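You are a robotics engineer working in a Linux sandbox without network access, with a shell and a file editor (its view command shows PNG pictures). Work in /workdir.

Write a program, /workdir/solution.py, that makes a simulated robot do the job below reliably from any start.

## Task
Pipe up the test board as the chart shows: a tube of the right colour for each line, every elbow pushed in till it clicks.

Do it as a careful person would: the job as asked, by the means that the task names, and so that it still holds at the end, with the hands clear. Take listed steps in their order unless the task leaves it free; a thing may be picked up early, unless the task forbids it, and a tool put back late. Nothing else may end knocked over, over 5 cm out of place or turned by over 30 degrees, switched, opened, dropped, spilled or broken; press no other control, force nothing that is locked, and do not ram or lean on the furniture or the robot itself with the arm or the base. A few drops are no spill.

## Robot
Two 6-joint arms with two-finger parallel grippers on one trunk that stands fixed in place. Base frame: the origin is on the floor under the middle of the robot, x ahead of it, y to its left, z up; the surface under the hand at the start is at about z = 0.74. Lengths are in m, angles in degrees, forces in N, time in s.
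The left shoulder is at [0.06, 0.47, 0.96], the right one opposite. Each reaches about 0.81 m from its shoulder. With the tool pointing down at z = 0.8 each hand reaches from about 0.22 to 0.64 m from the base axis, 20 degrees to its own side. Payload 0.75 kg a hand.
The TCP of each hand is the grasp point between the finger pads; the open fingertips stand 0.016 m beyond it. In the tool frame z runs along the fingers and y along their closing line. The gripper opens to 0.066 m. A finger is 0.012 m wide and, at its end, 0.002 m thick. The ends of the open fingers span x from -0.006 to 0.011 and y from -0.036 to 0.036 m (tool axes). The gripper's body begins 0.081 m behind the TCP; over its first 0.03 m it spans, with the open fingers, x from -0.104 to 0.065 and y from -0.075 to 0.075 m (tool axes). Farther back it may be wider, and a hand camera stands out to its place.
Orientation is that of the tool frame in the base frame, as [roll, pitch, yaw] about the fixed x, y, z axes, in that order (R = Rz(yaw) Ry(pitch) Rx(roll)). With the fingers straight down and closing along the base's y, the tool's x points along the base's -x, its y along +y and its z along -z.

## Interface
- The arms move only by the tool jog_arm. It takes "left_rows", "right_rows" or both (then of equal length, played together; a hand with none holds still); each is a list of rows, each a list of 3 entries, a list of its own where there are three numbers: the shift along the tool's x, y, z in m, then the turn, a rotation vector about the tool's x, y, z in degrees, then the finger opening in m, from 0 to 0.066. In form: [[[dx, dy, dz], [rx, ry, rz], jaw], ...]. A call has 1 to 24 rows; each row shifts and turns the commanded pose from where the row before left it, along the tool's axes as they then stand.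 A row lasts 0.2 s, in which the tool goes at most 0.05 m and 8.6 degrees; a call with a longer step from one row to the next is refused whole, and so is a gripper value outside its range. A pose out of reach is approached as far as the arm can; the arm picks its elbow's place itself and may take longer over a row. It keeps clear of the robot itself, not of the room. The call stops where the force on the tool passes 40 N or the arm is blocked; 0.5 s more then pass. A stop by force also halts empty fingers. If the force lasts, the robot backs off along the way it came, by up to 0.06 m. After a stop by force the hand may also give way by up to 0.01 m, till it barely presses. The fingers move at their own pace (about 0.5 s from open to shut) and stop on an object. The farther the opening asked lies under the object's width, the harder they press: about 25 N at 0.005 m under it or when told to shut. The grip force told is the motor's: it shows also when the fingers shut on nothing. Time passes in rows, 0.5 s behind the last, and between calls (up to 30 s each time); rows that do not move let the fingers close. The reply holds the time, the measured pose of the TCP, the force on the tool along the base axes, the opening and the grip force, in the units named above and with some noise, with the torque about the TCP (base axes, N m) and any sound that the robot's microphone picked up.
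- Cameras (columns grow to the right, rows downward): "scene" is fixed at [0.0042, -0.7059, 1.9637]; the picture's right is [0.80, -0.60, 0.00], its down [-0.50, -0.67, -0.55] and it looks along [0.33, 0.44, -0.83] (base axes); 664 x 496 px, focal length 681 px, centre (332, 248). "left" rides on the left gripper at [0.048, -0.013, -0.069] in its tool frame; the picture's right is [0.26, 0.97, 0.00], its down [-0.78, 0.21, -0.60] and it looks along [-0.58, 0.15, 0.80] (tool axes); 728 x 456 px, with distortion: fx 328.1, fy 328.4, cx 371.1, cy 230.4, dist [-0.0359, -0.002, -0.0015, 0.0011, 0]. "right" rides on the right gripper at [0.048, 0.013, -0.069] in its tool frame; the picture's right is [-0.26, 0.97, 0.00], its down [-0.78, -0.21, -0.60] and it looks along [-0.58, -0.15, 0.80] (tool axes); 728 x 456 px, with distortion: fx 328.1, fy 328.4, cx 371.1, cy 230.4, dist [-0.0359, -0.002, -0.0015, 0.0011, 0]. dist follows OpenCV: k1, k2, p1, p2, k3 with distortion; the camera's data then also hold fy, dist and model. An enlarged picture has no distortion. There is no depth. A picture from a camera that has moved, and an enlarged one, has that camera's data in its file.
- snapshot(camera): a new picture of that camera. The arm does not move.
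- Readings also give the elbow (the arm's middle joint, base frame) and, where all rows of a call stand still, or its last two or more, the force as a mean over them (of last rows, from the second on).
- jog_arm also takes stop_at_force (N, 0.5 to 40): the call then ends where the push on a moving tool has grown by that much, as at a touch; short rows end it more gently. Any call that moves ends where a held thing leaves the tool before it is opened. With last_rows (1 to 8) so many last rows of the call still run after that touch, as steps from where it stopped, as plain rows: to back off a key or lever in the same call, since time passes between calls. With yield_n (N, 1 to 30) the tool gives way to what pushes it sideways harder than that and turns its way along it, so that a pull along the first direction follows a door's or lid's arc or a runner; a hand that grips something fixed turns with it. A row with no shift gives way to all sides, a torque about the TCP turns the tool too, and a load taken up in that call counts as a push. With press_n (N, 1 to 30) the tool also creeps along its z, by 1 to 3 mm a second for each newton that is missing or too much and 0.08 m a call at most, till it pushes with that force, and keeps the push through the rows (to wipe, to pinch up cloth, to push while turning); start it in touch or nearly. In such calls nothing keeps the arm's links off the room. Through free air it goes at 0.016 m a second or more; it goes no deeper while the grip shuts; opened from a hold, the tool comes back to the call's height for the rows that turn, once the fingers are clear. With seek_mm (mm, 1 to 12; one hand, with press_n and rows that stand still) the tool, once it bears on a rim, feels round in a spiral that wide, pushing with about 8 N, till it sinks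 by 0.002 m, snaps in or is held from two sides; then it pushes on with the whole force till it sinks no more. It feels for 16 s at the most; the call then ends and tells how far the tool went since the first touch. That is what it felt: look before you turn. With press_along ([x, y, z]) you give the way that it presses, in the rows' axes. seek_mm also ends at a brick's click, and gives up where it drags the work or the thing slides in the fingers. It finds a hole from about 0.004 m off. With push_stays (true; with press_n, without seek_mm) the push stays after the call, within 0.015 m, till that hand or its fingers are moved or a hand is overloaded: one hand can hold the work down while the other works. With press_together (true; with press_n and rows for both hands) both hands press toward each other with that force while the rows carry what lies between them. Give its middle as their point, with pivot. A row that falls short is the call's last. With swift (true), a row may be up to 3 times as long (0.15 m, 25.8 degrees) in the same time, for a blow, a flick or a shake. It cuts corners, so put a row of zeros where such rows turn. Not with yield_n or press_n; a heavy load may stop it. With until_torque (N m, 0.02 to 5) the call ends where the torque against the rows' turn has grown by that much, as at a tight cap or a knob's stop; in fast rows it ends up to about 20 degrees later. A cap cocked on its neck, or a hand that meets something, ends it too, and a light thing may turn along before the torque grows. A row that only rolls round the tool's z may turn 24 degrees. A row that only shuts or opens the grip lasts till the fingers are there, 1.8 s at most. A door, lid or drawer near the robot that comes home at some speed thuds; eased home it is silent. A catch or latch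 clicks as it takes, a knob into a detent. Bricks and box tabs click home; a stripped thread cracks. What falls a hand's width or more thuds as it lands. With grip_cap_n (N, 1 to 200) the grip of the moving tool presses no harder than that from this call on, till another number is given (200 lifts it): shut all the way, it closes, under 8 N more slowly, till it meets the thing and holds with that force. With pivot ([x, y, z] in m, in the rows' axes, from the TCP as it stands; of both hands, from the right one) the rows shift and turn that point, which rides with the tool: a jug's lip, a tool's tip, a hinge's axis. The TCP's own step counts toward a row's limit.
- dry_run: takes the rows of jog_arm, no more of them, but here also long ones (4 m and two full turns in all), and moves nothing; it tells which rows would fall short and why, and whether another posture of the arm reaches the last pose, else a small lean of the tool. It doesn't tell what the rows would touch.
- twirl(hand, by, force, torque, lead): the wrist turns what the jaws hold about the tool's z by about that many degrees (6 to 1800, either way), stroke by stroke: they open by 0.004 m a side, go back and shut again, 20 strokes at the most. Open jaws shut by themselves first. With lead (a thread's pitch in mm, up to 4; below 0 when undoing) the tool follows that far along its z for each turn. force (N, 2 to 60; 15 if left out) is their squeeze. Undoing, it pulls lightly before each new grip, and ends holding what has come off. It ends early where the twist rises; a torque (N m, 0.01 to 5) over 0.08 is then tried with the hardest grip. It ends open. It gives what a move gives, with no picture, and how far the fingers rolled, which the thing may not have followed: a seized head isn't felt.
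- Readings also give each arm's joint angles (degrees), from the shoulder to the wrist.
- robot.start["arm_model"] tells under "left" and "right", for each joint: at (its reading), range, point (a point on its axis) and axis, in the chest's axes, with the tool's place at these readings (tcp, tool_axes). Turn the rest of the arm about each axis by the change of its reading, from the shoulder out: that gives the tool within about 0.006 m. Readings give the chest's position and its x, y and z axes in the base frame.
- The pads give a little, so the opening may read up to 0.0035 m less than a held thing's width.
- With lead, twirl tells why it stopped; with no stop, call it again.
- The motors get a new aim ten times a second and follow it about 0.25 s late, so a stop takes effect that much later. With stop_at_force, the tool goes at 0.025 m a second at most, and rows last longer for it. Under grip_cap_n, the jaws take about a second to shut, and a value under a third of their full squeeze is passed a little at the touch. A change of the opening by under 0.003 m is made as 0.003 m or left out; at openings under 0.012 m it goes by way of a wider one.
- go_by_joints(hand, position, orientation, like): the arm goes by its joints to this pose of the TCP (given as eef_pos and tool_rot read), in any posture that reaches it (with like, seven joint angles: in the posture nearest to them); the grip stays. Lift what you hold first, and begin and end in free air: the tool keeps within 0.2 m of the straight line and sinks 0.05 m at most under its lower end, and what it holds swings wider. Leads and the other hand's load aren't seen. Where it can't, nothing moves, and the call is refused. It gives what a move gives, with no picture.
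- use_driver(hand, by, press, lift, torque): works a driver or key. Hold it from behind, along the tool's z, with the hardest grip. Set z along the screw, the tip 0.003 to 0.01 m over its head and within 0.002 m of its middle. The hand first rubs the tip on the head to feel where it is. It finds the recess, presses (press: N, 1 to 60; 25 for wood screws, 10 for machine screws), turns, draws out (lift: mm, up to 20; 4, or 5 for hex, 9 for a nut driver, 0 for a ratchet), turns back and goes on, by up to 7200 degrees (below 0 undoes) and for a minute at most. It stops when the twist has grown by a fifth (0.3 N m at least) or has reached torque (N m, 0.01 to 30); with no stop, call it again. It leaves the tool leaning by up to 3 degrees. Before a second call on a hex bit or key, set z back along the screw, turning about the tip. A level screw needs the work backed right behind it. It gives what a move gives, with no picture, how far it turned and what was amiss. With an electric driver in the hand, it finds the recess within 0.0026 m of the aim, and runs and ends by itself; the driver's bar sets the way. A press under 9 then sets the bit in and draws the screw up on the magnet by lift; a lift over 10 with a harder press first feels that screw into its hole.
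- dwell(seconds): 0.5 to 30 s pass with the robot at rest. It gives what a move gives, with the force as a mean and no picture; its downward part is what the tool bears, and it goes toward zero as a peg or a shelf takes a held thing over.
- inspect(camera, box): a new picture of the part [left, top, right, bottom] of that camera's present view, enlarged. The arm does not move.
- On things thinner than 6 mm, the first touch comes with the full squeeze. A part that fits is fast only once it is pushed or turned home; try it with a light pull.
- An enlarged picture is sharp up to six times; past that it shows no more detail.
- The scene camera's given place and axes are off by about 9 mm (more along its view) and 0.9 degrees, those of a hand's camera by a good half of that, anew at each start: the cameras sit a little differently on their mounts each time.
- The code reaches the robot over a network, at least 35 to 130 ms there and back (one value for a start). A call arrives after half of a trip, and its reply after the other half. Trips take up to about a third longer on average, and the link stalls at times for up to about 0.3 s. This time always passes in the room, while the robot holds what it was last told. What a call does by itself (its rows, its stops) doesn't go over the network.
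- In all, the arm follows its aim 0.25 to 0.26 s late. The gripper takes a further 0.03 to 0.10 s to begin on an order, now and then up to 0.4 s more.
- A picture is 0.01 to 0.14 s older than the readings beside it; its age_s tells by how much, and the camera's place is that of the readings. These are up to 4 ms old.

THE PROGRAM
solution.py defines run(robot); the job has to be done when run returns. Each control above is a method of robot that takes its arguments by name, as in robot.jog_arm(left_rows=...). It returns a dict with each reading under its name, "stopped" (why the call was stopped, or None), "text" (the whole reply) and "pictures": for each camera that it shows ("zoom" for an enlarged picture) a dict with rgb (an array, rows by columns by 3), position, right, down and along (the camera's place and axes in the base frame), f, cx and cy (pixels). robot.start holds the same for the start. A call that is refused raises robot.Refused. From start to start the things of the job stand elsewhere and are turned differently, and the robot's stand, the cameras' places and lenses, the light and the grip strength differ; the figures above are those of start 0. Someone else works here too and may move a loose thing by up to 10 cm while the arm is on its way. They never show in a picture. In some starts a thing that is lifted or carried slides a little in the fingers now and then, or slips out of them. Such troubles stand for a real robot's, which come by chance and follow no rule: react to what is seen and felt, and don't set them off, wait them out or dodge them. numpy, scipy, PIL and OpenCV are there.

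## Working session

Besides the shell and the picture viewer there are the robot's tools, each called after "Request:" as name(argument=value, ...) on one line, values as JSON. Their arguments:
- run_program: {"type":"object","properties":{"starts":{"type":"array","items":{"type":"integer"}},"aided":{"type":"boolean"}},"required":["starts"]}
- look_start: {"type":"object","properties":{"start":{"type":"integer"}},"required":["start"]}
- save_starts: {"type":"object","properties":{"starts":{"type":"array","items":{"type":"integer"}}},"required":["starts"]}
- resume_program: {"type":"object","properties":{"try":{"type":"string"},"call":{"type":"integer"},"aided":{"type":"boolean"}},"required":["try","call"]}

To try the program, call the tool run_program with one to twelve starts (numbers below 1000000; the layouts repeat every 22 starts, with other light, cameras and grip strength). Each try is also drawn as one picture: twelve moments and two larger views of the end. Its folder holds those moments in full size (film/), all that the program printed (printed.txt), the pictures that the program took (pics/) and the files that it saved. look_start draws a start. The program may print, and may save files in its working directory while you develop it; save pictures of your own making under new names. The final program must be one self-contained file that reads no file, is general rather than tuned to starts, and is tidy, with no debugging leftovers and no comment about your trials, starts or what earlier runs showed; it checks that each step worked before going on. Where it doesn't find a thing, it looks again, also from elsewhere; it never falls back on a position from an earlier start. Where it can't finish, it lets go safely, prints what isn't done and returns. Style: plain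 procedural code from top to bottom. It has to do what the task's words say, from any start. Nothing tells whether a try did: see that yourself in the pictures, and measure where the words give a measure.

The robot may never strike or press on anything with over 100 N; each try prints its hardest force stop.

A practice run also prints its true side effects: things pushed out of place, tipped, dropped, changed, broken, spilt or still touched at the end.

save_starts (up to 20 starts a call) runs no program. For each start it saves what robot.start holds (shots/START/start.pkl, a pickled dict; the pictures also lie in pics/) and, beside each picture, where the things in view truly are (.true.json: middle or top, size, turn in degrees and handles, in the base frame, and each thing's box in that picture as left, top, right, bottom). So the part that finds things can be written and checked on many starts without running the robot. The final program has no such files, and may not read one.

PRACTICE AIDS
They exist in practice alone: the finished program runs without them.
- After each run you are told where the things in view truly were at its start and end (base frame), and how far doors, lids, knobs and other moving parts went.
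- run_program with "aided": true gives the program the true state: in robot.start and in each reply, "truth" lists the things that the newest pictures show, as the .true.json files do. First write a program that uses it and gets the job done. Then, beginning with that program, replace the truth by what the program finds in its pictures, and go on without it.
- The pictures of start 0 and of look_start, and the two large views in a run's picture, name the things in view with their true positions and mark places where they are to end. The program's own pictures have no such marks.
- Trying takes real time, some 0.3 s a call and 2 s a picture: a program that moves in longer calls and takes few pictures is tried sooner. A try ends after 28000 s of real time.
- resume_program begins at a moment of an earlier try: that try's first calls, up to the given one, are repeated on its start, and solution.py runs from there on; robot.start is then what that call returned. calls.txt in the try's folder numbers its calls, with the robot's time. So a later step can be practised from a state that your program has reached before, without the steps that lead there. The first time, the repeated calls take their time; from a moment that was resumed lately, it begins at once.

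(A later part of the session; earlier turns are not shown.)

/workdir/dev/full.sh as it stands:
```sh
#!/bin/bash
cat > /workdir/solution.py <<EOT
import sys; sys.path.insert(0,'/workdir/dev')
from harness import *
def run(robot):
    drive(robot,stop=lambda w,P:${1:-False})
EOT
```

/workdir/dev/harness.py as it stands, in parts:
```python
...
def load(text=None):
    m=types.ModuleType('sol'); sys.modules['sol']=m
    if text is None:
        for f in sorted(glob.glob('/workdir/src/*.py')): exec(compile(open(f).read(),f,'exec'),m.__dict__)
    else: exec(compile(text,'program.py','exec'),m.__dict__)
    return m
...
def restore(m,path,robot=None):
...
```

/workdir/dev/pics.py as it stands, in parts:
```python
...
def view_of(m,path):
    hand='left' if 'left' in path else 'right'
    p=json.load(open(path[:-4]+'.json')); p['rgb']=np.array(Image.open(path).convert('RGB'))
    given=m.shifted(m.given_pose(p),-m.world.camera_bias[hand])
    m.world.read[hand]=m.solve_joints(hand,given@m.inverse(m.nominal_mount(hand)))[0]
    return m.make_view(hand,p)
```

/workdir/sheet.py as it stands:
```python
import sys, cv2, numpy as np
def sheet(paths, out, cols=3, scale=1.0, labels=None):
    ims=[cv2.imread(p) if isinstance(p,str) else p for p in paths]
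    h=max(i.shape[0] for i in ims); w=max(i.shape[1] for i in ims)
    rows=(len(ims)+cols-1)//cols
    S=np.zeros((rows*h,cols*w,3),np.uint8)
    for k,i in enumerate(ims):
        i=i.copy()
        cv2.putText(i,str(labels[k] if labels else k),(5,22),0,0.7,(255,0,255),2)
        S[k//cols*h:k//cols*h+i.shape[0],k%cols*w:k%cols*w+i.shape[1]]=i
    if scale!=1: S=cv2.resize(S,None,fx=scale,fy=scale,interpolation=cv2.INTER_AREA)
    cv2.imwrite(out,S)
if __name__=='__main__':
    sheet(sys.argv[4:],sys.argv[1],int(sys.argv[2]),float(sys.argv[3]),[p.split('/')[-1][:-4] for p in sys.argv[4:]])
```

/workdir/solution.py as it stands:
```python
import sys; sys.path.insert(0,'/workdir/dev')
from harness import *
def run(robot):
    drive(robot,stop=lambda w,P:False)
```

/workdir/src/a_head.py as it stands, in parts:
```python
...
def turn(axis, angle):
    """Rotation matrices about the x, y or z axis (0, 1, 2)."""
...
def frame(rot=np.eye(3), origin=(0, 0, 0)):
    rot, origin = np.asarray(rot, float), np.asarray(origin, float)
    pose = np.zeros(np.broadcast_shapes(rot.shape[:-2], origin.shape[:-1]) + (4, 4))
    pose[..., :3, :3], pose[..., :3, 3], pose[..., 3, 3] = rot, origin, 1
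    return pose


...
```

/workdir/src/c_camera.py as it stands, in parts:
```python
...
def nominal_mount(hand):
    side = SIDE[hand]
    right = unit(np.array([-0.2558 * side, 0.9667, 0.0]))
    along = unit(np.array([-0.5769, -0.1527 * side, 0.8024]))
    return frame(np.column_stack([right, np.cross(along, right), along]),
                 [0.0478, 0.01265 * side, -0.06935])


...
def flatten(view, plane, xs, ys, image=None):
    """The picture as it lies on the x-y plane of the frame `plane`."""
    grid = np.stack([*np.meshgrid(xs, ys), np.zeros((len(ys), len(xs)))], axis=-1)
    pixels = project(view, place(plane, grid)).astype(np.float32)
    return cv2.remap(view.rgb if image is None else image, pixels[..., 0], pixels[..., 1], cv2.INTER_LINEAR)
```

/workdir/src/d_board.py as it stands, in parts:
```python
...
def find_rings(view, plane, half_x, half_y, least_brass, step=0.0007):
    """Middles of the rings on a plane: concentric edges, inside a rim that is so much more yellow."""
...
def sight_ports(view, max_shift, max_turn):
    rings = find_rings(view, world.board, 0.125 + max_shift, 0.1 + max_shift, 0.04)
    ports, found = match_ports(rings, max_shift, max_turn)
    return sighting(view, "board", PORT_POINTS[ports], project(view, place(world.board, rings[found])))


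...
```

```bash
cd /workdir && cat src/y_note.py src/z_main.py dev/harness.py dev/kins.py dev/kin.py
```

```text
def note(*words, views=None, elbow=None, image=None, keep=None):
    import draw, pickle
    robot = world.robot
    if not hasattr(robot, "say"):
        return print(*words)
    robot.say(*[np.round(w, 4) if isinstance(w, (float, np.floating, np.ndarray)) else w for w in words])
    if views:
        cv2.imwrite(f"n{robot.n:04d}_{words[0]}.jpg", np.hstack([draw.overlay(v, elbow) for v in views]))
        pickle.dump(([dict(vars(v), rgb=cv2.imencode(".jpg", v.rgb, [1, 97, cv2.IMWRITE_JPEG_SAMPLING_FACTOR, 0x111111])[1]) for v in views], elbow, world.colour),
                    open(f"v{robot.n:04d}_{words[0]}.pkl", "wb"))
    if keep:
        pickle.dump(([dict(vars(v), rgb=cv2.imencode(".jpg", v.rgb, [1, 97, cv2.IMWRITE_JPEG_SAMPLING_FACTOR, 0x111111])[1]) for v in keep], set(world.filled), None),
                    open(f"v{robot.n:04d}_{words[0]}.pkl", "wb"))
    if image is not None:
        cv2.imwrite(f"n{robot.n:04d}_{words[0]}.jpg", image)


def checkpoint():
    import harness, sys
    robot = world.robot
    if hasattr(robot, "say"):
        robot.say("== step", {h: g and g.kind for h, g in world.grip.items()}, "anchor" * (world.anchor is not None), len(world.filled))
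        harness.save(sys.modules["sol"], f"cp{robot.n:04d}.pkl")
        robot.steps += 1
        if robot.stop():
            raise SystemError("dev stop")


# ---------------------------------------------------------------- the job

def park(hand):
    travel(hand, tool_pose([0.33, -0.42 * SIDE[hand], 1.02], 10 * DEG, 0, 0))


def make_room(hand):
    """Draw a hand back to its own side, turning it as little as may be."""
    if -SIDE[hand] * tool(hand)[1, 3] < 0.25:
        spots = world.dice.uniform([0.25, 0.25, 0.95], [0.45, 0.4, 1.15], (300, 3)) * [1, -SIDE[hand], 1]
        poses = forward(hand, reach_with_wrist(hand, spots, joints(hand)[3:] * world.dice.uniform(0.6, 1, (300, 3))))
        go_to_first(best_postures({hand: poses}, np.zeros(300)), "make room")


def body_options(hand, port):
    """Grasps on an elbow's body and their costs; those with which the hand can seat it in a port are the cheapest."""
    grasps = body_grasps(np.append(LEANS, np.array([-25, 20, 55, 70, 90, 110]) * DEG))
    costs = np.array([seating_cost(hand, port, inverse(grasp)) for grasp in grasps[:len(LEANS)]])
    return grasps, np.append(np.minimum(costs - costs.min(), 2), [2.5] * (len(grasps) - len(LEANS)))


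def reach_cost(hand, port):
    return min(seating_cost(hand, port, inverse(grasp)) for grasp in body_grasps(LEANS))


def can_seat(hand, port):
    """Whether a hand holds the elbow so that it can well be seated in a port."""
    grip = world.grip[hand]
    return grip.kind == "body" and seating_cost(hand, port, grip.elbow) < reach_cost(hand, port) + 2


def take_other_end(taker):
    """Let the tube hang straight down from the other hand, and take its lower elbow by the stem."""
    world.hanging = world.hanging * UP
    make_room(taker)
    bring_outlet(OTHER[taker], meeting_points(4000), 0, "let the tube hang")
    take_free_end(taker, "stem", *stem_grasps(), True)


def take_first_end(picker, inserter, port):
    """Pass a tube that has just been picked up to the other hand: by the near elbow, or failing that the far one."""
    taker, free = OTHER[picker], world.anchor is None
    if free and world.mishaps in (2, 4, 5):
        return take_other_end(taker)
    present(picker)
    if taker == inserter and (world.mishaps < 3 or not free):
        take_free_end(taker, "body", *body_options(inserter, port), False)
    else:
        take_free_end(taker, "stem", *stem_grasps(), False)
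    let_go(picker)


def open_ports(line):
    return [port for port in line.ports if port not in world.filled]


def in_order(lines):
    """The lines, those first whose ports would be covered by the tubes of the others."""
    ends = np.array([[PORTS[port] for port in line.ports] for line in lines])
    chords = np.linspace(ends[:, 0], ends[:, 1], 20, axis=1)
    covers = np.exp(-(length(chords[:, None, None] - ends[:, :, None]).min(axis=-1) / 0.03) ** 2).sum(axis=-1)
    return [lines[n] for n in np.argsort(covers.sum(axis=1) - covers.sum(axis=0))]


def open_lines():
    """The lines still to do; those whose tube had to be put down come last."""
    return sorted((line for line in world.lines if open_ports(line)), key=lambda line: line.put_down)


def next_tube(areas):
    """Area, hand, tube, grasp and line to go on with: a tube that lies on top and is easy to take."""
    options, lines = [], open_lines()
    for area in areas:
        tubes = world.tubes[area]
        for tube, hand in itertools.product(tubes, pickers(area)):
            wanted = [line for line in lines if line.colour == tube.colour and tube.ports == world.filled & set(line.ports)]
            aside = np.abs(place(inverse(world.board), tube.line)[:, 0]).min()
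            if wanted and (area != "board" or aside < 0.15):
                grasp = tube_grasp(hand, tube, tubes)
                cost = (min(grasp.cost, 50) + 4 * burden(tube, tubes) + max(0, -tube.score - 5) + 0.5 * lines.index(wanted[0])
                        + sum(length(tube.line - spot).min() < 0.01 for spot in world.missed))
                options.append((cost, (area, hand, tube, grasp, wanted[0])))
    return min(options, key=lambda option: option[0], default=(0, None))[1]


def choose_tube():
    """Look for the next tube: first over the board if one may have come to lie there, then on the sides."""
    if world.strayed or "pop" in world.heard or any(len(open_ports(line)) == 1 for line in world.lines):
        survey("board")
        choice = next_tube(["board"])
        if choice:
            return choice
        world.strayed = False
    while True:
        for area in sorted(world.unsure):
            survey(area)
            world.unsure.discard(area)
        choice = next_tube(HANDS)
        if not choice:
            world.unsure, world.strayed = set(HANDS), True
            raise Setback("no tube was found for a line")
        if choice[0] == world.last_survey:
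            return choice
        world.unsure.add(choice[0])


def fetch_tube():
    """Choose the next tube and its line, and pick it up."""
    world.anchor = None
    area, hand, tube, grasp, line = choose_tube()
    world.line, world.colour, world.last_survey, world.stretched, world.steps = line, line.colour, None, False, 0
    line.inserter = min(HANDS, key=lambda side: sum(reach_cost(side, port) for port in open_ports(line)))
    line.ports.sort(key=lambda port: length(mouth(port)[:2] - [0.35, 0]))
    note("next", hand, line, grasp.cost, burden(tube, world.tubes[area]))
    world.missed.append(tube.line[len(tube.line) // 2])
    park(OTHER[hand])
    if world.mishaps % 4 == 3 or not unrack(hand, tube):
        if not np.isfinite(grasp.cost):
            raise Setback("the tube lies out of reach")
        world.anchor = next((seat_of(port) for port in tube.ports), None)
        pick(hand, grasp)
        world.tubes[area] = [other for other in world.tubes[area] if other is not tube]
    world.missed.pop()


def start_afresh():
    """Put down a tube with which there is no getting on."""
    world.line.put_down += 1
    if world.entered or world.mishaps > 8:
        world.entered, world.strayed = False, True
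        for hand in holders():
            let_go(hand)
    if len(holders()) == 2:
        give_up_end(world.line.inserter)
    for hand in holders():
        put_down(hand)


def next_step():
    """Do what comes next, going by what the hands hold."""
    check_grips()
    if not holders() and not world.entered:
        return fetch_tube()
    world.steps += 1
    if world.mishaps > 5 or world.steps > 24:
        return start_afresh()
    inserter, helper, port = world.line.inserter, OTHER[world.line.inserter], open_ports(world.line)[0]
    pinching = [hand for hand in holders() if world.grip[hand].kind == "tube"]
    if world.entered:
        seat(inserter, port)
    elif pinching and len(holders()) == 2:
        give_up_end(pinching[0])
    elif pinching:
        take_first_end(pinching[0], inserter, port)
    elif holders() == [helper]:
        take_over(inserter, "body", *body_options(inserter, port))
    elif len(holders()) == 2:
        if not world.stretched:
            world.stretched = True
            stretch()
        if can_seat(inserter, port) and world.mishaps < 3:
            seat(inserter, port)
        else:
            give_up_end(inserter)
    elif can_seat(inserter, port) and world.anchor is None:
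        take_other_end(helper)
    elif can_seat(inserter, port) and world.mishaps != 3:
        seat(inserter, port)
    elif world.grip[inserter].kind == "body" and (world.anchor is not None or world.mishaps < 2):
        take_over(helper, "stem", *stem_grasps())
    else:
        take_other_end(helper)


def begin(robot):
    start = robot.start
    world.robot = robot
    world.shoulder = {hand: np.round(start["chest position"], 3) + start["arm_model"][hand]["point"][1] for hand in HANDS}
    world.offset = {hand: np.zeros(6) for hand in HANDS}
    world.mount = {hand: nominal_mount(hand) for hand in HANDS}
    world.calibration = np.zeros(31)
    world.board = frame(turn(2, -np.pi / 2), [0.46, -0.03, TABLE_Z + PORT_HEIGHT])
    world.chart, world.chart_box = chart_pose(world.board, np.zeros(3)), ((-0.36, -0.17, -0.3), (0.36, 0.15, 0.03))
    world.read = {}
    world.dice = np.random.default_rng(0)
    world.grip = {hand: None for hand in HANDS}
    world.tubes = {area: [] for area in HANDS + ("board",)}
    world.unsure, world.last_survey, world.strayed, world.missed = set(HANDS), None, False, []
    world.lines, world.line, world.filled, world.stubborn, world.entered = [], None, set(), set(), False
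    world.anchor, world.span, world.heard, world.mishaps = None, SPAN, set(), 0
    take_readings(start)
    world.command, world.adrift = dict(world.read), set(HANDS)
    world.jaw = {hand: JAW_OPEN for hand in HANDS}
    world.camera_bias = {hand: start["pictures"][hand]["position"] - (tool(hand) @ world.mount[hand])[:3, 3]
                         for hand in HANDS}
    world.lens = {hand: make_view(hand, start["pictures"][hand]) for hand in HANDS}


def prepare():
    """Calibrate the arms and read the chart."""
    for tries_left in (2, 1, 0):
        try:
            calibrate()
            world.lines = in_order(read_chart())
            return
        except Setback as setback:
            note("SETBACK", setback)
            world.mishaps += 1
            if not tries_left:
                raise


def work():
    """Take step after step till all lines are done; after a setback, go on from where things stand."""
    world.mishaps = 0
    for _ in range(300):
        checkpoint()
        try:
            if not open_lines() and "pop" not in world.heard:
                return
            next_step() if open_lines() else survey("board")
            world.mishaps = 0
        except Setback as setback:
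            note("SETBACK", setback)
            world.mishaps += 1
            if world.mishaps > 12:
                raise
    raise Setback("there were too many setbacks")


def clear_hands():
    """Put down what is still held, and draw both hands back to their sides."""
    for _ in range(3):
        try:
            if holders():
                start_afresh()
            for hand in sorted(HANDS, key=lambda hand: SIDE[hand] * tool(hand)[1, 3]):
                park(hand)
            return
        except Setback:
            world.mishaps += 5


def run(robot):
    begin(robot)
    try:
        prepare()
        work()
    except Setback as setback:
        left = ", ".join("-".join(line.ports) for line in open_lines()) or "all lines"
        print(f"Not done: {left} ({setback}).")
    clear_hands()
"""Dev helpers: load the parts into one module, log calls, keep checkpoints."""
import glob, pickle, sys, time, types, traceback, os, copy
import numpy as np
np.set_printoptions(precision=4,suppress=True,linewidth=200)
def source(): return ''.join(open(f).read() for f in sorted(glob.glob('/workdir/src/*.py')))
def load(text=None):
    m=types.ModuleType('sol'); sys.modules['sol']=m
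    if text is None:
        for f in sorted(glob.glob('/workdir/src/*.py')): exec(compile(open(f).read(),f,'exec'),m.__dict__)
    else: exec(compile(text,'program.py','exec'),m.__dict__)
    return m
class Proxy:
    def __init__(s,robot,base=0):
        s.robot=robot; s.start=robot.start; s.Refused=robot.Refused; s.n=base; s.f=open('log.txt','w',buffering=1); s.last=None; s.t=0; s.trace=(); s.stop=lambda:False; s.rec=open('rec.pkl','wb'); s.steps=0
    def say(s,*a): print(f'[{s.n} {s.t:.0f}s]',*a,file=s.f)
    def __getattr__(s,name):
        def call(**kw):
            r=getattr(s.robot,name)(**kw); s.n+=1; s.last=r; s.t=r.get('t',s.t)
            extra={k:v for k,v in r.items() if k not in('text','pictures','truth','t','taken') and v is not None and not k.startswith(('left_','right_','chest')) and 'allow a turn' not in k and 'times; it has' not in k and 'stops so far' not in k}
            if extra: s.say('   reply:',extra)
            if name=='jog_arm':
                m=sys.modules['sol']; pickle.dump(dict(n=s.n,kw=kw,r={k:v for k,v in r.items() if k not in('pictures','truth','text')},cmd=dict(m.world.command)),s.rec); s.rec.flush()
            if s.trace and name not in('snapshot','inspect'):
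                m=sys.modules['sol']
                for h in s.trace: s.say('  ',name,h,'pos',np.array(r[h+'_eef_pos']),'cmd',m.forward(h,m.world.command[h])[:3,3],'F',r[h+'_ft_force'],'M',r[h+'_moment'],'op',r[h+'_opening'],r[h+'_grasp_force'])
            return r
        return call
def save(m,name):
    w={k:v for k,v in m.world.__dict__.items() if k!='robot'}; w['calls']=m.world.robot.n
    pickle.dump(w,open(name,'wb'))
def restore(m,path,robot=None):
    w=pickle.load(open(path,'rb')); m.world.__dict__.update(dict(dice=np.random.default_rng(0),grip={'left':None,'right':None},anchor=None)); m.world.__dict__.update(dict(heard=set(),strayed=False,missed=[],entered=False,steps=0,line=None)); m.world.__dict__.update(w)
    W=m.world; W.__dict__.setdefault('adrift',set()); W.__dict__.setdefault('still',False); W.__dict__.setdefault('stubborn',set())
    if isinstance(W.chart,tuple): W.chart,W.chart_box=W.chart[0],W.chart[1:]
    if hasattr(W,'tubes'):
        W.tubes.setdefault('board',[])
        for t in sum(W.tubes.values(),[]): t.__dict__.setdefault('ports',set())
    for l in getattr(W,'lines',[]): l.__dict__.setdefault('put_down',0)
    for g in W.grip.values():
        if g and not hasattr(g,'spent'): g.spent,g.way=(0.042,m.unit(g.outlet-g.stub)) if g.kind=='tube' else (0,g.elbow[:3,0])
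    if robot is not None: m.world.robot=Proxy(robot,w['calls']); return m.world.robot
def drive(robot,cp=None,stop=None,after=None):
    """Run the parts from the start or from a checkpoint; the program text is kept in the try's folder."""
    open('program.py','w').write(source()); m=load(); t0=time.time()
    P=restore(m,cp,robot) if cp else Proxy(robot)
    if 100<=start_number()<200:
        K=['drop','dropa','half','down','halfa','long','downa']; k=2*start_number()%7; inject(m,K[k:]+K[:k])
    if stop: P.stop=lambda:stop(m.world,P)
    try:
        if cp: m.take_readings(robot.start); (after or (lambda m:m.work()))(m)
        else: m.run(P)
    except Exception as e:
        P.say(traceback.format_exc()); print('ended by',repr(e)[:200])
    save(m,'end.pkl'); print("filled",len(m.world.filled),'mishaps',m.world.mishaps,'calls',P.n,'real',round(time.time()-t0))
def load_views(path):
    import cv2
    vs,elbow,colour=pickle.load(open(path,'rb'))
    return [types.SimpleNamespace(**dict(v,rgb=cv2.imdecode(v['rgb'],1))) for v in vs],elbow,colour
def auto(robot):
    """the newest checkpoint that goes with the moment resumed"""
    import re
    s=robot.start; best=None
    for d in sorted(glob.glob('/workdir/runs/*_start'+os.getcwd().split('_start')[-1].split('_')[0]))[::-1]:
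        for f in glob.glob(d+'/cp*.pkl'):
            w=pickle.load(open(f,'rb'))
            gap=sum(np.abs(np.array(w['reply'][h+'_eef_pos'])-s[h+'_eef_pos']).sum() for h in('left','right'))+0.001*abs(w['reply']['t']-s['t'])
            if best is None or gap<best[0]-1e-9: best=gap,f
        if best and best[0]<0.003: break
    print('from',best); return best[1]
def start_number(): return int(os.getcwd().split('_start')[-1].split('_')[0].split('/')[0])
def inject(m,kinds):
    """dev only: one made-up fault for each tube, in turn"""
    w=m.world; step0,press0=m.next_step,m.press; S=dict(done=set())
    def kind():
        n=len(w.filled)//2
        return None if n in S['done'] else kinds[n%len(kinds)]
    def mark(): w.robot.say('FAULT',kind()); S['done'].add(len(w.filled)//2)
    def slip(h): m.set_jaw(h,0.03); m.pause(1.0); m.set_jaw(h,0)
    def next_step():
        H=m.holders(); k=kind(); one=len(H)==1 and w.grip[H[0]].kind!='tube'
        if k=='drop' and one and w.anchor is None or k=='dropa' and one and w.anchor is not None and w.grip[H[0]].kind=='body': mark(); slip(H[0])
        if k=='down' and len(H)==2 or k=='downa' and one and w.anchor is not None: mark(); w.mishaps=6
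        if k=='long' and len(H)==1 and not one: mark(); w.mishaps=2
        return step0()
    def press(hand,port,offset,force):
        press0(hand,port,offset,force)
        if force[2]==-12 and 'snap' not in w.heard and (kind()=='half' or kind()=='halfa' and w.anchor is not None):
            mark(); m.set_jaw(hand,0.026); m.glide(hand,m.shifted(m.tool(hand),0.04*m.UP)); m.set_jaw(hand,0); m.check_grips()
    m.next_step,m.press=next_step,press
import kin,collections,diag,sys
seen=set(); count=collections.Counter()
def hook(m,key,e):
    if (key) not in seen: seen.add((key)); diag.hook(m,key,e)
for layout in eval(sys.argv[1]): kin.one(layout,layout+int(sys.argv[2]),count,hook)
for k,v in count.most_common(): print(v,k)
"""kin.py N [seed]: the whole job offline with ideal seeing; counts the setbacks."""
from fake import *
import collections,traceback
from scipy.spatial.transform import Rotation
m=load(); D=m.DEG; w=m.world
def setup(cp,layout,seed):
    offline(m,cp); w.robot.quiet=True; rng=np.random.default_rng(seed); w.dice=np.random.default_rng(seed)
    S=types.SimpleNamespace(free=None,views=0,moves=0,rows=0)
    follow0=m.follow
    def follow(paths,**o):
        S.moves+=1; S.rows+=max(len(p) for p in paths.values()); follow0(paths)
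    m.follow=follow
    m.note=lambda *a,**k:None; m.checkpoint=lambda:None
    def free_elbow(holder,short):
        g=w.grip[holder]; T=m.tool(holder)
        if S.free is None or S.free[3]!=(holder,g.kind,short):
            R=m.turn(0,rng.uniform(0,6.28))
            if short:
                x=m.unit(g.outlet-g.stub); rot=Rotation.align_vectors([m.unit(x+rng.normal(0,0.3,3))],[[1,0,0]])[0].as_matrix()@R
                S.free=(g.outlet,m.frame(rot,g.stub+rng.normal(0,0.005,3)),None,(holder,g.kind,short))
            else:
                rot=Rotation.align_vectors([m.unit(m.UP+rng.normal(0,0.6,3))],[[1,0,0]])[0].as_matrix()@R
                S.free=(g.outlet,m.frame(rot,rng.normal([0,0,g.spent-0.19],[0.025,0.025,0.02])),T,(holder,g.kind,short))
        if short: return T@S.free[1]
        rel=T[:3,:3]@S.free[2][:3,:3].T; yaw=np.arctan2(rel[1,0]-rel[0,1],rel[0,0]+rel[1,1])
        return m.shifted(m.frame(m.turn(2,yaw))@S.free[1],m.outlet(holder,m.joints(holder)))
    def find_hanging(hand,middle,reach,dip=15):
        m.set_jaw(hand,0.066); E=free_elbow(m.OTHER[hand],reach!=0.085); spot=m.place(E,m.BULK); eyes=[]
        for count in range(3):
            aims,distance=(middle+0.6*reach*m.AROUND,0.27) if count<2 else (spot+0.02*m.AROUND,0.18)
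            m.look_at(hand,aims,distance,eyes[-2:]); eyes.append(m.eye(hand)); S.views+=2
        src=m.outlet(m.OTHER[hand],m.joints(m.OTHER[hand])); a=m.place(E,[0.03,0,0]); t=np.linspace(0,1,12)[:,None]
        return E,np.vstack([m.place(E,np.linspace([0.022,0,0],[0.03,0,0],3)),a+t*min(0.06,m.length(src-a))*m.unit(src-a)+0.01*np.sin(t*3)*E[:3,0]])
    m.find_elbow=find_hanging; m.unrack=lambda *a:False
    m.close_up=lambda *a:None; m.snapshot=lambda *a:None
    m.refit=lambda views,expected:(expected@m.nudge(rng.normal(0,[0.03]*3+[0.0005]*3)),0.9)
    def set_jaw(h,x):
        w.jaw[h]=x; w.reply[h+'_opening']=x if x>0 else S.width
    m.set_jaw=set_jaw
    close0=m.close_on
    def close_on(taker,elbow,grasp,kind,*a):
        S.width=m.WIDTH[kind]-0.0015; close0(taker,elbow,grasp,kind,*a)
        g=w.grip[taker]; m.hold(taker,kind,m.squared_up(kind,g.elbow@m.nudge(rng.normal(0,[0.08]*3+[0.001]*3))))
    m.close_on=close_on
    pick0=m.pick
    def pick(*a): S.width=0.002; S.free=None; pick0(*a)
    m.pick=pick; m.tube_offset=lambda *a:0; m.come_down=lambda h,p:m.glide(h,p)
    def survey(hand,*a):
        if hand=='board': return
        m.park(m.OTHER[hand]); w.last_survey=hand
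        want=collections.Counter(l.colour for l in m.open_lines()); want.subtract(t.colour for h in m.HANDS for t in w.tubes[h])
        for t in all_tubes[hand]+all_tubes[m.OTHER[hand]]:
            if want[t.colour]>0 and not any(t is u for h in m.HANDS for u in w.tubes[h]): want[t.colour]-=1; w.tubes['left' if t.line[:,1].mean()>0 else 'right'].append(t)
    m.survey=survey; all_tubes=pickle.load(open(f'tmp/tubes{layout}.pkl','rb')); w.tubes.update({h:list(v) for h,v in all_tubes.items()})
    for t in all_tubes['left']+all_tubes['right']: t.ports=set()
    def feel(hand,port,spot,stray): m.glide(hand,m.upright(hand,port,spot+0.002*m.UP)); return True
    def push(hand,port): m.glide(hand,m.upright(hand,port,-m.SEATED*m.UP)); S.seats.append((port,hand[0],round(m.joint_margin(hand,m.joints(hand))/D))); return True
    S.seats=[]; m.feel_for_bore=feel; m.push_home=push; m.aligned_on=lambda v,p:None
    return S
def one(layout,seed,count,hook=None):
    global m,w
    m=load(); w=m.world
    cp=sorted(glob.glob(f'runs/034_start{layout}/cp*.pkl'))[0]; S=setup(cp,layout,seed); log=[]; t0=time.time(); steps=0
    while m.open_lines() and w.mishaps<12 and steps<110:
        state=''.join(g.kind[0] if g else '-' for g in w.grip.values())+'a'*(w.anchor is not None); steps+=1
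        try: m.next_step(); w.mishaps=0
        except m.Setback as e:
            tb=[f.name for f in traceback.extract_tb(e.__traceback__) if 'src' in f.filename]
            key=state+' '+'>'.join(tb[1:])+' '+str(e)[:22]; count[key]+=1; log.append(key); w.mishaps+=1
            if hook: hook(m,key,e)
    print(layout,'filled',len(w.filled),'setbacks',len(log),'steps',steps,'views',S.views,'moves',S.moves,'rows',S.rows,'t',round(time.time()-t0),'tight',[s for s in S.seats if s[2]<10])
    return S
if __name__=='__main__':
    count=collections.Counter(); seed=int(sys.argv[2]) if len(sys.argv)>2 else 0
    for layout in [0,1,2,3,4,5,6,7,8,13][:int(sys.argv[1])]: one(layout,seed+layout,count)
    for k,v in count.most_common(): print(v,k)
```

```bash
cd /workdir && bash dev/full.sh "P.n>520" && cat solution.py && cat dev/short.py dev/cnt.py dev/presses.py && python3 -m pyflakes --version 2>&1 | head -1
```

```text
import sys; sys.path.insert(0,'/workdir/dev')
from harness import *
def run(robot):
    drive(robot,stop=lambda w,P:P.n>520)
"""short.py RUN..: one short line for each tube"""
import sys,re,glob
AB={'elbow was not found':'LOST','did not click':'NOCLICK','force on the tool':'FORCE','slipped out':'slip','no way to take':'notake','did not find its way':'NOBORE','missed the elbow':'missE','held thing':'left','no tube was':'notube','missed the tube':'missT','not where it was':'moved','not in the fingers':'badgrip','out of reach':'reach','no way was found':'noway','blocked':'BLOCK','no free way':'nofree'}
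for pat in sys.argv[1:]:
  for d in sorted(glob.glob(f'/workdir/runs/{pat}*'),key=lambda d:(d.split('/')[-1][:3],int(d.split('start')[-1]))):
    out=[]
    for l in open(d+'/log.txt'):
        m=re.match(r'\[(\d+) \d+s\] +(\S+) ?(.*)',l)
        if not m:
            if re.match(r'\S*(Error|error)',l): out.append(['!!'+l.strip()[:100],'',1])
            continue
        n,k,r=m.groups(); w=None
        if k=='next': w='/ '+r.split()[0][0]+':'+re.search(r"colour='(\w)",r)[1]+re.search(r"ports=(\[.*?\])",r)[1].replace("'",'').replace(' ','')+re.search(r"inserter='(\w)",r)[1]
        elif k=='SETBACK': w=next((v for a,v in AB.items() if a in r),r[:20])
        elif k=='FAULT': w='#'+r
        elif k=='reply:': w='+' if 'snap' in r else 'POP' if "'pop" in r else None
        if w:
            if out and out[-1][0]==w: out[-1][2]+=1
            else: out.append([w,n,1])
    print(d.split('/')[-1],' '.join(w+(f'x{c}' if c>1 else '')+('' if w=='+' else '@'+n) for w,n,c in out))
import sys,re,glob,collections
c=collections.Counter(); per=collections.defaultdict(collections.Counter)
for d in sorted(glob.glob(f'/workdir/runs/{sys.argv[1]}*')):
    state=''
    for l in open(d+'/log.txt'):
        m=re.match(r'\[(\d+) \d+s\] +(\S+) ?(.*)',l)
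        if not m: continue
        n,k,r=m.groups()
        if k=='==': state=''.join(sorted(re.findall(r": '?(\w)",r))).replace('N','')+('+a' if 'anchor' in r else '')
        if k=='SETBACK':
            r=re.sub(r'left|right','H',r); r=re.sub(r'row \d+','row',r); r=re.sub(r'port \w+','port',r)[:58]
            c[r]+=1; per[r][state]+=1
for k,v in c.most_common(): print(v,k,dict(per[k].most_common()))
"""presses.py RUN..: each push as one line"""
import sys,re,glob
num=r'[-\d.e+]+'
def vec(s): return [float(x) for x in re.findall(num,s)]
def pushes(pat):
  for d in sorted(glob.glob(f'/workdir/runs/{pat}*')):
    cur=None; fit=None; state=''; line=''; snap=False
    for l in open(d+'/log.txt'):
        m=re.match(r'\[(\d+) \d+s\] +(\S+) ?(.*)',l)
        if not m: continue
        n,k,r=m.groups()
        if k=='refit': fit=float(r.split()[0]),vec(r.split('shift')[1].split('turn')[0]),vec(r.split('turn')[1])
        if k=='above' or k=='==' or k=='SETBACK':
            if cur and cur['p']: cur['end']=r if k=='SETBACK' else k; yield cur
            cur=dict(run=d.split('/')[-1],n=int(n),fit=fit,p=[],snap=None,state=state) if k=='above' else None
        if k=='==': state=r
        if k=='reply:' and 'snap' in r: snap=True
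        if k=='press' and cur:
            b=re.findall(r'\[(.*?)\]',r); cur['p'].append((vec(b[0]),vec(b[1]),vec(b[2]),vec(b[3])))
            if snap and cur['snap'] is None: cur['snap']=len(cur['p'])-1
            snap=False
if __name__=='__main__':
  for c in pushes(sys.argv[1]):
    hard=[(i,p) for i,p in enumerate(c['p']) if p[1][2]<=-6]
    if hard and eval(sys.argv[2] if len(sys.argv)>2 else 'True'):
        print(c['run'][9:],c['n'],'A' if 'anchor' in c['state'] else '2',f"{c['fit'][0]:.2f} xy{hard[0][1][0][0]:.0f},{hard[0][1][0][1]:.0f} s{hard[0][0]}",' '.join(f"{-p[2][2]:.1f}"+'!'*(i==c['snap']) for i,p in enumerate(c['p']) if i>=hard[0][0]-1 and p[1][2]<0))
python3.13: No module named pyflakes
```

Request:
run_program(starts=[23,24,25,26], aided=true)

```text
start 23: the program ran to its end; ended at 964 s after 554 calls; force stops 1, the hardest at 40 N; side effects: tb blue0 a is still touched; tb blue0 b is still touched; tb yellow4 is still touched; picture: runs/036_start23/film.png
truly, at the start (base frame, m): blue air tube middle [0.482, 0.238, 0.757]; blue elbow middle [0.388, 0.217, 0.754], turned -129.0 degrees; blue elbow middle [0.485, 0.264, 0.747], turned 73.0 degrees; blue air tube middle [0.439, -0.252, 0.744]; blue elbow middle [0.38, -0.297, 0.747], turned -112.0 degrees; blue elbow middle [0.499, -0.204, 0.747], turned 43.0 degrees; blue air tube middle [0.459, 0.359, 0.757]; blue elbow middle [0.423, 0.397, 0.746], turned -18.0 degrees; blue elbow middle [0.508, 0.383, 0.747], turned -13.0 degrees; yellow air tube middle [0.342, 0.223, 0.751]; yellow elbow middle [0.285, 0.199, 0.749], turned 138.0 degrees; yellow elbow middle [0.462, 0.191, 0.746], turned 97.0 degrees; yellow air tube middle [0.36, -0.339, 0.743]; yellow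 elbow middle [0.276, -0.353, 0.747], turned -45.0 degrees; yellow elbow middle [0.482, -0.316, 0.746], turned -152.0 degrees; red air tube middle [0.464, 0.282, 0.748]
truly, at the end (base frame, m): blue air tube middle [0.528, -0.117, 0.798]; blue elbow middle [0.457, -0.034, 0.781], turned -102.0 degrees; blue elbow middle [0.535, -0.169, 0.81], turned -22.0 degrees; blue air tube middle [0.439, -0.252, 0.744]; blue elbow middle [0.38, -0.297, 0.747], turned -116.0 degrees; blue elbow middle [0.499, -0.204, 0.746], turned 42.0 degrees; blue air tube middle [0.459, 0.359, 0.757]; blue elbow middle [0.423, 0.397, 0.746], turned -18.0 degrees; blue elbow middle [0.509, 0.382, 0.747], turned -14.0 degrees; yellow air tube middle [0.342, 0.222, 0.752]; yellow elbow middle [0.285, 0.199, 0.749], turned 138.0 degrees; yellow elbow middle [0.463, 0.191, 0.746], turned 109.0 degrees; yellow air tube middle [0.418, 0.014, 0.793]; yellow elbow middle [0.448, 0.061, 0.778], turned 144.0 degrees; yellow elbow middle [0.38, 0.028, 0.778], turned -107.0 degrees; red air tube middle [0.464, 0.282, 0.748]
ended by SystemError('dev stop')
filled 4 mishaps 1 calls 554 real 1098

start 24: the program ran to its end; ended at 49 s after 37 calls; force stops 0; side effects: none; picture: runs/036_start24/film.png
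truly, at the start (base frame, m): blue air tube middle [0.43, 0.203, 0.751]; blue elbow middle [0.378, 0.173, 0.746], turned -151.0 degrees; blue elbow middle [0.489, 0.214, 0.747], turned -160.0 degrees; blue air tube middle [0.375, -0.302, 0.753]; blue elbow middle [0.256, -0.32, 0.748], turned -168.0 degrees; blue elbow middle [0.458, -0.329, 0.748], turned -112.0 degrees; blue air tube middle [0.431, 0.357, 0.745]; blue elbow middle [0.329, 0.361, 0.747], turned 130.0 degrees; blue elbow middle [0.533, 0.392, 0.747], turned -37.0 degrees; yellow air tube middle [0.379, 0.119, 0.747]; yellow elbow middle [0.305, 0.068, 0.756], turned -97.0 degrees; yellow elbow middle [0.481, 0.173, 0.746], turned -120.0 degrees; yellow air tube middle [0.503, -0.365, 0.755]; yellow elbow middle [0.416, -0.391, 0.746], turned 130.0 degrees; yellow elbow middle [0.631, -0.351, 0.748], turned -26.0 degrees; red air tube middle [0.523, 0.254, 0.755]
truly, at the end (base frame, m): blue air tube middle [0.43, 0.203, 0.751]; blue elbow middle [0.378, 0.173, 0.746], turned -151.0 degrees; blue elbow middle [0.489, 0.214, 0.747], turned -160.0 degrees; blue air tube middle [0.375, -0.302, 0.753]; blue elbow middle [0.256, -0.32, 0.748], turned -168.0 degrees; blue elbow middle [0.458, -0.329, 0.748], turned -112.0 degrees; blue air tube middle [0.431, 0.357, 0.745]; blue elbow middle [0.329, 0.361, 0.747], turned 130.0 degrees; blue elbow middle [0.533, 0.392, 0.747], turned -37.0 degrees; yellow air tube middle [0.379, 0.119, 0.747]; yellow elbow middle [0.481, 0.173, 0.746], turned -120.0 degrees; yellow air tube middle [0.503, -0.365, 0.755]; yellow elbow middle [0.416, -0.391, 0.746], turned 130.0 degrees; yellow elbow middle [0.631, -0.351, 0.748], turned -26.0 degrees; red air tube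 middle [0.523, 0.254, 0.755]; red elbow middle [0.396, 0.236, 0.746], turned -166.0 degrees
Not done: all lines (the board was not found).
filled 0 mishaps 3 calls 37 real 46

start 25: the program ran to its end; ended at 49 s after 37 calls; force stops 0; side effects: none; picture: runs/036_start25/film.png
truly, at the start (base frame, m): blue air tube middle [0.366, 0.219, 0.754]; blue elbow middle [0.267, 0.232, 0.753], turned -97.0 degrees; blue elbow middle [0.495, 0.209, 0.746], turned 166.0 degrees; blue air tube middle [0.64, -0.257, 0.743]; blue elbow middle [0.588, -0.142, 0.746], turned -179.0 degrees; blue elbow middle [0.624, -0.33, 0.747], turned 141.0 degrees; blue air tube middle [0.632, 0.353, 0.747]; blue elbow middle [0.513, 0.352, 0.747], turned 127.0 degrees; blue elbow middle [0.675, 0.383, 0.748], turned 177.0 degrees; yellow air tube middle [0.391, 0.128, 0.744]; yellow elbow middle [0.284, 0.112, 0.746], turned -151.0 degrees; yellow elbow middle [0.491, 0.158, 0.746], turned -92.0 degrees; yellow air tube middle [0.402, -0.384, 0.755]; yellow elbow middle [0.353, -0.372, 0.746], turned 150.0 degrees; yellow elbow middle [0.525, -0.387, 0.746], turned -180.0 degrees; red air tube middle [0.462, 0.323, 0.751]
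truly, at the end (base frame, m): blue air tube middle [0.366, 0.219, 0.754]; blue elbow middle [0.267, 0.232, 0.753], turned -97.0 degrees; blue elbow middle [0.495, 0.209, 0.746], turned 166.0 degrees; blue air tube middle [0.64, -0.257, 0.743]; blue elbow middle [0.588, -0.142, 0.746], turned -179.0 degrees; blue elbow middle [0.624, -0.33, 0.747], turned 141.0 degrees; blue air tube middle [0.632, 0.353, 0.747]; blue elbow middle [0.513, 0.352, 0.747], turned 127.0 degrees; blue elbow middle [0.675, 0.383, 0.748], turned 177.0 degrees; yellow air tube middle [0.391, 0.128, 0.744]; yellow elbow middle [0.284, 0.112, 0.746], turned -151.0 degrees; yellow elbow middle [0.491, 0.158, 0.746], turned -92.0 degrees; yellow air tube middle [0.402, -0.384, 0.755]; yellow elbow middle [0.353, -0.372, 0.746], turned 150.0 degrees; yellow elbow middle [0.525, -0.387, 0.746], turned -180.0 degrees; red air tube middle [0.462, 0.323, 0.751]
Not done: all lines (the board was not found).
filled 0 mishaps 3 calls 37 real 46

start 26: the program ran to its end; ended at 995 s after 530 calls; force stops 2, the hardest at 48 N; side effects: tb blue1 is still touched; picture: runs/036_start26/film.png
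truly, at the start (base frame, m): blue air tube middle [0.566, 0.196, 0.756]; blue elbow middle [0.442, 0.225, 0.748], turned 109.0 degrees; blue elbow middle [0.694, 0.177, 0.746], turned 120.0 degrees; blue air tube middle [0.373, -0.321, 0.752]; blue elbow middle [0.253, -0.322, 0.747], turned -76.0 degrees; blue elbow middle [0.499, -0.318, 0.748], turned 76.0 degrees; blue air tube middle [0.446, 0.309, 0.744]; blue elbow middle [0.373, 0.275, 0.746], turned 115.0 degrees; blue elbow middle [0.493, 0.296, 0.747], turned -140.0 degrees; yellow air tube middle [0.467, 0.135, 0.746]; yellow elbow middle [0.355, 0.172, 0.747], turned 74.0 degrees; yellow elbow middle [0.589, 0.09, 0.747], turned -53.0 degrees; yellow air tube middle [0.399, -0.419, 0.743]; yellow elbow middle [0.288, -0.411, 0.747], turned 88.0 degrees; yellow elbow middle [0.49, -0.366, 0.746], turned -92.0 degrees; red air tube middle [0.379, 0.282, 0.756]
truly, at the end (base frame, m): blue air tube middle [0.566, 0.196, 0.756]; blue elbow middle [0.442, 0.225, 0.748], turned 109.0 degrees; blue elbow middle [0.694, 0.177, 0.746], turned 120.0 degrees; blue air tube middle [0.428, -0.12, 1.071]; blue elbow middle [0.428, -0.128, 0.951], turned 27.0 degrees; blue elbow middle [0.386, -0.066, 1.148], turned -175.0 degrees; blue air tube middle [0.446, 0.309, 0.744]; blue elbow middle [0.373, 0.275, 0.746], turned 115.0 degrees; blue elbow middle [0.493, 0.296, 0.747], turned -140.0 degrees; yellow air tube middle [0.467, 0.135, 0.746]; yellow elbow middle [0.355, 0.172, 0.747], turned 74.0 degrees; yellow elbow middle [0.589, 0.09, 0.747], turned -53.0 degrees; yellow air tube middle [0.439, -0.033, 0.815]; yellow elbow middle [0.455, 0.011, 0.778], turned -149.0 degrees; yellow elbow middle [0.379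, -0.023, 0.778], turned -125.0 degrees; red air tube middle [0.379, 0.282, 0.756]
ended by SystemError('dev stop')
filled 2 mishaps 2 calls 530 real 985
```

```bash
cd /workdir; python3 dev/short.py 036; head -30 runs/036_start24/log.txt; head -12 runs/036_start25/log.txt; head -30 runs/036_start23/log.txt | cut -c1-200
```

```text
036_start23 / r:g[DOWN,B]l@124 +x2 / r:y[OUT,X]l@264 +x2 / l:b[P,2]l@423 FORCE@554 !!SystemError: dev stop@
036_start24 the board was not fox3@13
036_start25 the board was not fox3@13
036_start26 / r:y[OUT,X]l@158 +x2 / r:g[B,DOWN]r@329 FORCEx2@339 / r:b[2,P]r@462 missEx2@505 !!SystemError: dev stop@
[13 18s] SETBACK the board was not found
[24 30s] SETBACK the board was not found
[35 43s] SETBACK the board was not found
[13 18s] SETBACK the board was not found
[24 31s] SETBACK the board was not found
[35 44s] SETBACK the board was not found
[23 41s] calibrated left 0.1417
[45 85s] calibrated right 0.1759
[61 111s] chart [ 0.     0.    -0.088] 0.8728
[61 111s] red [6.9] 4.1273 0.0
[61 111s] yellow [ 28.9 119.3 119.4] 4.1273 0.0
[61 111s] green [12.8] 4.1273 0.0
[61 111s] blue [24.5 29.2 29.4] 4.1273 0.0
[61 111s] calibrated 0.2017
[77 144s] chart [ 0.0025  0.0012 -0.0795] 0.8749
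[77 144s] red [6.9] 4.3285 0.0
[77 144s] yellow [ 29.4 119.8 119.9] 4.3285 0.0
[77 144s] green [12.9] 4.3285 0.0
[77 144s] blue [25.1 29.8 30. ] 4.3285 0.0
[77 144s] calibrated 0.2261
[77 144s] == step {'left': None, 'right': None}  0
[101 190s] tubes left red:1 yellow:3 blue:6 blue:4
[124 237s] tubes right yellow:5 green:4 blue:3
[124 237s] next right namespace(colour='green', put_down=0, ports=['DOWN', 'B'], inserter='left') 1.0922 0
[129 251s] offset -0.0005 0.0016
[133 256s] down [-0.0005 -0.0009  0.0001] True 1.0922
[137 264s] == step {'left': None, 'right': 'tube'}  0
[143 270s] swing 0.0032
[147 278s] swing 0.0018
[151 284s] swing 0.0008
[152 284s] spot [ 0.0151  0.0207 -0.0019] 0.9462
[154 290s] spot [-0.0102  0.0458  0.0026] 1.793
[158 297s] spot [-0.011   0.0463 -0.0017] 2.7044
[159 297s] hanging 0 0.9277 [ 0.4444 -0.0296  1.1087] stem [ 0.1209 -0.3879 -0.9137] arm [ 0.3517 -0.844   0.4048]
[159 297s] arranged 0 1 -1.3745 taker z [ 0.3008 -0.8018 -0.5163] holder z [ 0.4934  0.4997 -0.7119]
[163 305s] refit 1.0 shift [-0.0777 -0.2911  0.3986] turn [0.0398 1.1954 1.8397]
```

```bash
cd /workdir && ls runs/036_start24/pics | head -20; cat runs/036_start24/calls.txt | head -16 | cut -c1-200; python3 sheet.py tmp/a.png 3 0.6 $(ls runs/036_start24/pics/*left.png | head -6) $(ls runs/036_start25/pics/*left.png | head -3)
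```

```text
000_left.json
000_left.png
000_right.json
000_right.png
000_scene.json
000_scene.png
006_left.json
006_left.png
008_left.json
008_left.png
010_left.json
010_left.png
013_left.json
013_left.png
015_left.json
015_left.png
019_left.json
019_left.png
021_left.json
021_left.png
1 1.2 s go_by_joints
2 2.0 s go_by_joints
3 4.5 s jog_arm
4 8.5 s jog_arm
5 9.2 s snapshot
6 10.7 s jog_arm
7 11.3 s snapshot
8 13.1 s jog_arm
9 13.7 s snapshot
10 15.4 s jog_arm
11 16.0 s snapshot
12 17.9 s jog_arm
13 18.5 s snapshot
14 19.6 s jog_arm
15 20.8 s jog_arm
16 21.4 s snapshot
```

View /workdir/tmp/a.png

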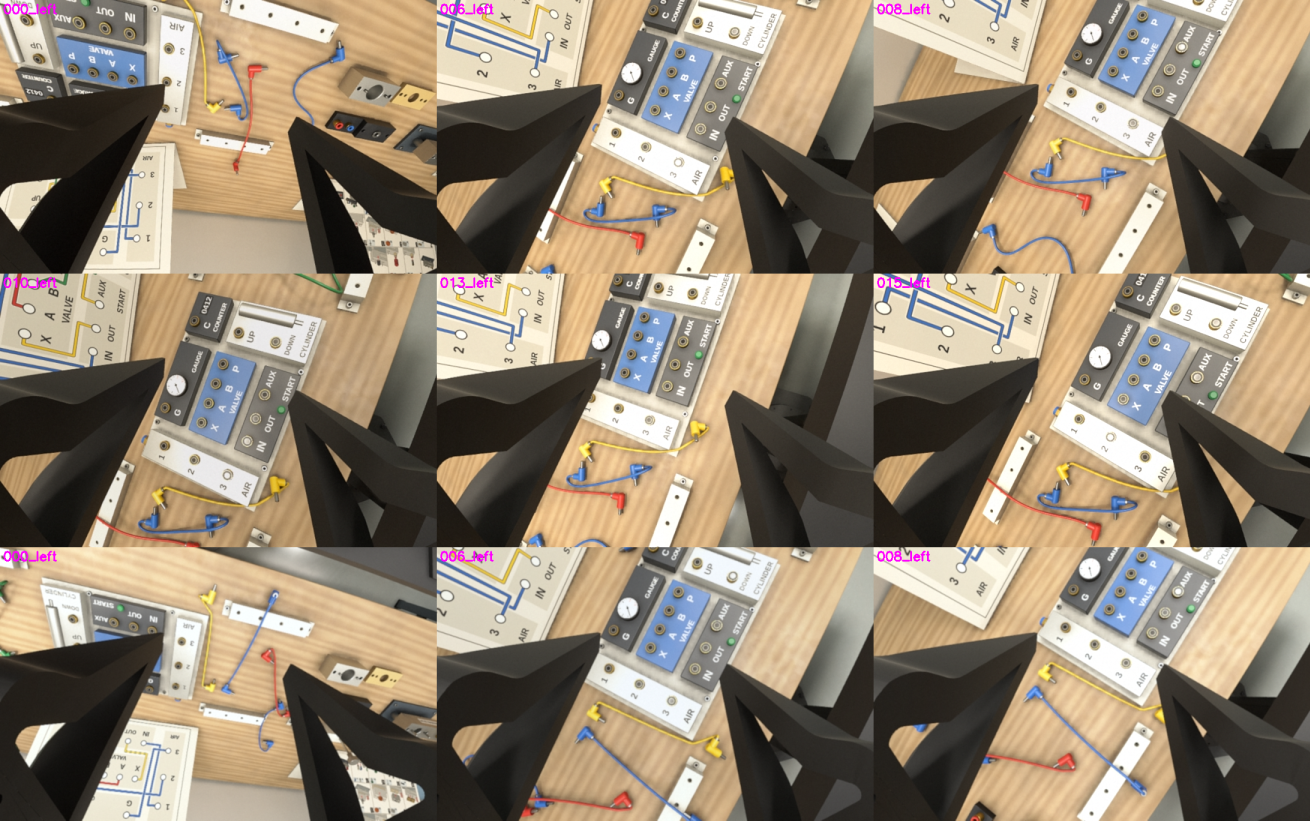

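```bash
cd /workdir && cat dev/pics.py; cat runs/036_start24/pics/010_left.json | head -c 700; diff <(sed -n '/^def find_rings/,/^def calibration_postures/p' tmp/src_before/d_board.py) <(sed -n '/^def find_rings/,/^def calibration_postures/p' src/d_board.py) | head -80
```

```text
"""views from the pictures kept in a run's folder"""
import json,glob,numpy as np
from PIL import Image
def view_of(m,path):
    hand='left' if 'left' in path else 'right'
    p=json.load(open(path[:-4]+'.json')); p['rgb']=np.array(Image.open(path).convert('RGB'))
    given=m.shifted(m.given_pose(p),-m.world.camera_bias[hand])
    m.world.read[hand]=m.solve_joints(hand,given@m.inverse(m.nominal_mount(hand)))[0]
    return m.make_view(hand,p)
{"position": [0.3586, -0.0115, 1.0683], "right": [-0.9068, -0.3868, -0.1674], "down": [-0.3829, 0.9221, -0.0558], "along": [0.176, 0.0135, -0.9843], "f": 328.1, "cx": 371.1, "cy": 230.4, "fy": 328.4, "dist": [-0.0359, -0.002, -0.0015, 0.0011, 0], "model": "radial", "age_s": 0.026}29c29
<     best, pairs = 0, ([], [])
---
>     best, pairs = 0, np.zeros((2, 0), int)
44a45,50
> def sighting(view, thing, points, pixels):
>     """A record that a view shows points of the board or the chart at these pixels."""
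>     return Record(hand=view.hand, read=view.read, lens=Record(focal=view.focal, centre=view.centre, dist=view.dist),
>                   thing=thing, points=points, pixels=pixels)
> 
> 
46d51
<     """Which ports a view shows and at which pixels; None if too few can be told."""
49,53c54
<     if len(ports) < 6:
<         return None
<     lens = Record(focal=view.focal, centre=view.centre, dist=view.dist)
<     return Record(hand=view.hand, read=view.read, lens=lens, ports=ports,
<                   pixels=project(view, place(world.board, rings[found])))
---
>     return sighting(view, "board", PORT_POINTS[ports], project(view, place(world.board, rings[found])))
56,57c57,58
< def fit_calibration(sightings):
<     """Fit the board's pose, the joints' zero errors and the cameras' seats to all sightings."""
---
> def fit_calibration():
>     """Fit the poses of board and chart, the joints' zero errors and the cameras' seats to all sightings."""
59c60
<     spread_of = np.array([0.3, 0.1, 0.1, 0.0007] + 2 * arm_spread)
---
>     spreads = np.array([0.3, 0.1, 0.1, 0.0007] + 2 * arm_spread + [0.1, 0.1, 0.3])
63,64c64,65
<         return board, {hand: (x[..., at:at + 6], nominal_mount(hand) @ nudge(x[..., at + 6:at + 12]))
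<                        for hand, at in zip(HANDS, (4, 16))}
---
>         arms = {hand: (x[..., at:at + 6], nominal_mount(hand) @ nudge(x[..., at + 6:at + 12])) for hand, at in zip(HANDS, (4, 16))}
>         return {"board": board, "chart": chart_pose(board, x[..., 28:])}, arms
67c68
<         board, arms = unpack(x)
---
>         things, arms = unpack(x)
69c70
<             project(seen.lens, place(board, PORT_POINTS[seen.ports]),
---
>             project(seen.lens, place(things[seen.thing], seen.points),
71c72
<             for seen in sightings], axis=1)
---
>             for seen in world.sightings], axis=1).reshape(len(x), -1)
73d73
<     x = world.calibration
75,81c75,77
<         error = errors(x + np.vstack([np.zeros(28), 1e-6 * np.eye(28)]))
<         weight = np.repeat(1 / (1 + (length(error[0]) / slack) ** 2), 2) / 0.5 ** 2
<         slope = (error[1:] - error[0]).reshape(28, -1) / 1e-6
<         x = x - np.linalg.solve((slope * weight) @ slope.T + np.diag(spread_of ** -2),
<                                 (slope * weight) @ error[0].ravel() + x / spread_of ** 2)
<     world.calibration = x
<     world.board, arms = unpack(x)
---
>         world.calibration = improve(world.calibration, errors, slack, (0.5 / spreads) ** 2)[0]
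>     things, arms = unpack(world.calibration)
>     world.board, world.chart = things["board"], things["chart"]
84c80
<     return np.median(length(errors(x[None])))
---
>     return np.median(np.abs(errors(world.calibration[None])))
```

```bash
cd /workdir && cat > tmp/t.py <<'E'
from harness import *
from pics import view_of
import cv2
m=load(); out=[]
for run in ('036_start24','036_start25','036_start23'):
    restore(m,f'runs/{run}/end.pkl'); w=m.world
    w.board=m.frame(m.turn(2,-np.pi/2),[0.46,-0.03,0.773]); w.offset={h:np.zeros(6) for h in m.HANDS}; w.mount={h:m.nominal_mount(h) for h in m.HANDS}
    for p in sorted(glob.glob(f'runs/{run}/pics/*left.png'))[1:4]:
        v=view_of(m,p)
        rings=m.find_rings(v,w.board,0.265,0.24,0.04); allr=m.find_rings(v,w.board,0.265,0.24,-1)
        s=m.sight_ports(v,0.14,26)
        print(run,p[-12:],len(rings),len(allr),len(s.points))
        im=np.ascontiguousarray(m.flatten(v,w.board,np.arange(-.265,.265,.001),np.arange(-.24,.24,.001))[...,::-1])
        for r in allr: cv2.circle(im,(int((r[0]+.265)*1000),int((r[1]+.24)*1000)),12,(0,0,255),1)
        for r in rings: cv2.circle(im,(int((r[0]+.265)*1000),int((r[1]+.24)*1000)),10,(0,255,0),2)
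        for r in m.PORT_POINTS: cv2.circle(im,(int((r[0]+.265)*1000),int((r[1]+.24)*1000)),2,(255,0,255),2)
        out.append(im[::-1])
cv2.imwrite('tmp/a.png',np.vstack([np.hstack(out[i:i+3]) for i in (0,3,6)]))
E
dev/py tmp/t.py
```

```text
036_start24 006_left.png 9 43 6
036_start24 008_left.png 8 32 4
036_start24 010_left.png 13 48 6
036_start25 006_left.png 10 40 5
036_start25 008_left.png 8 34 6
036_start25 010_left.png 15 51 7
036_start23 006_left.png 13 35 10
036_start23 008_left.png 13 30 11
036_start23 011_left.png 14 36 10
```

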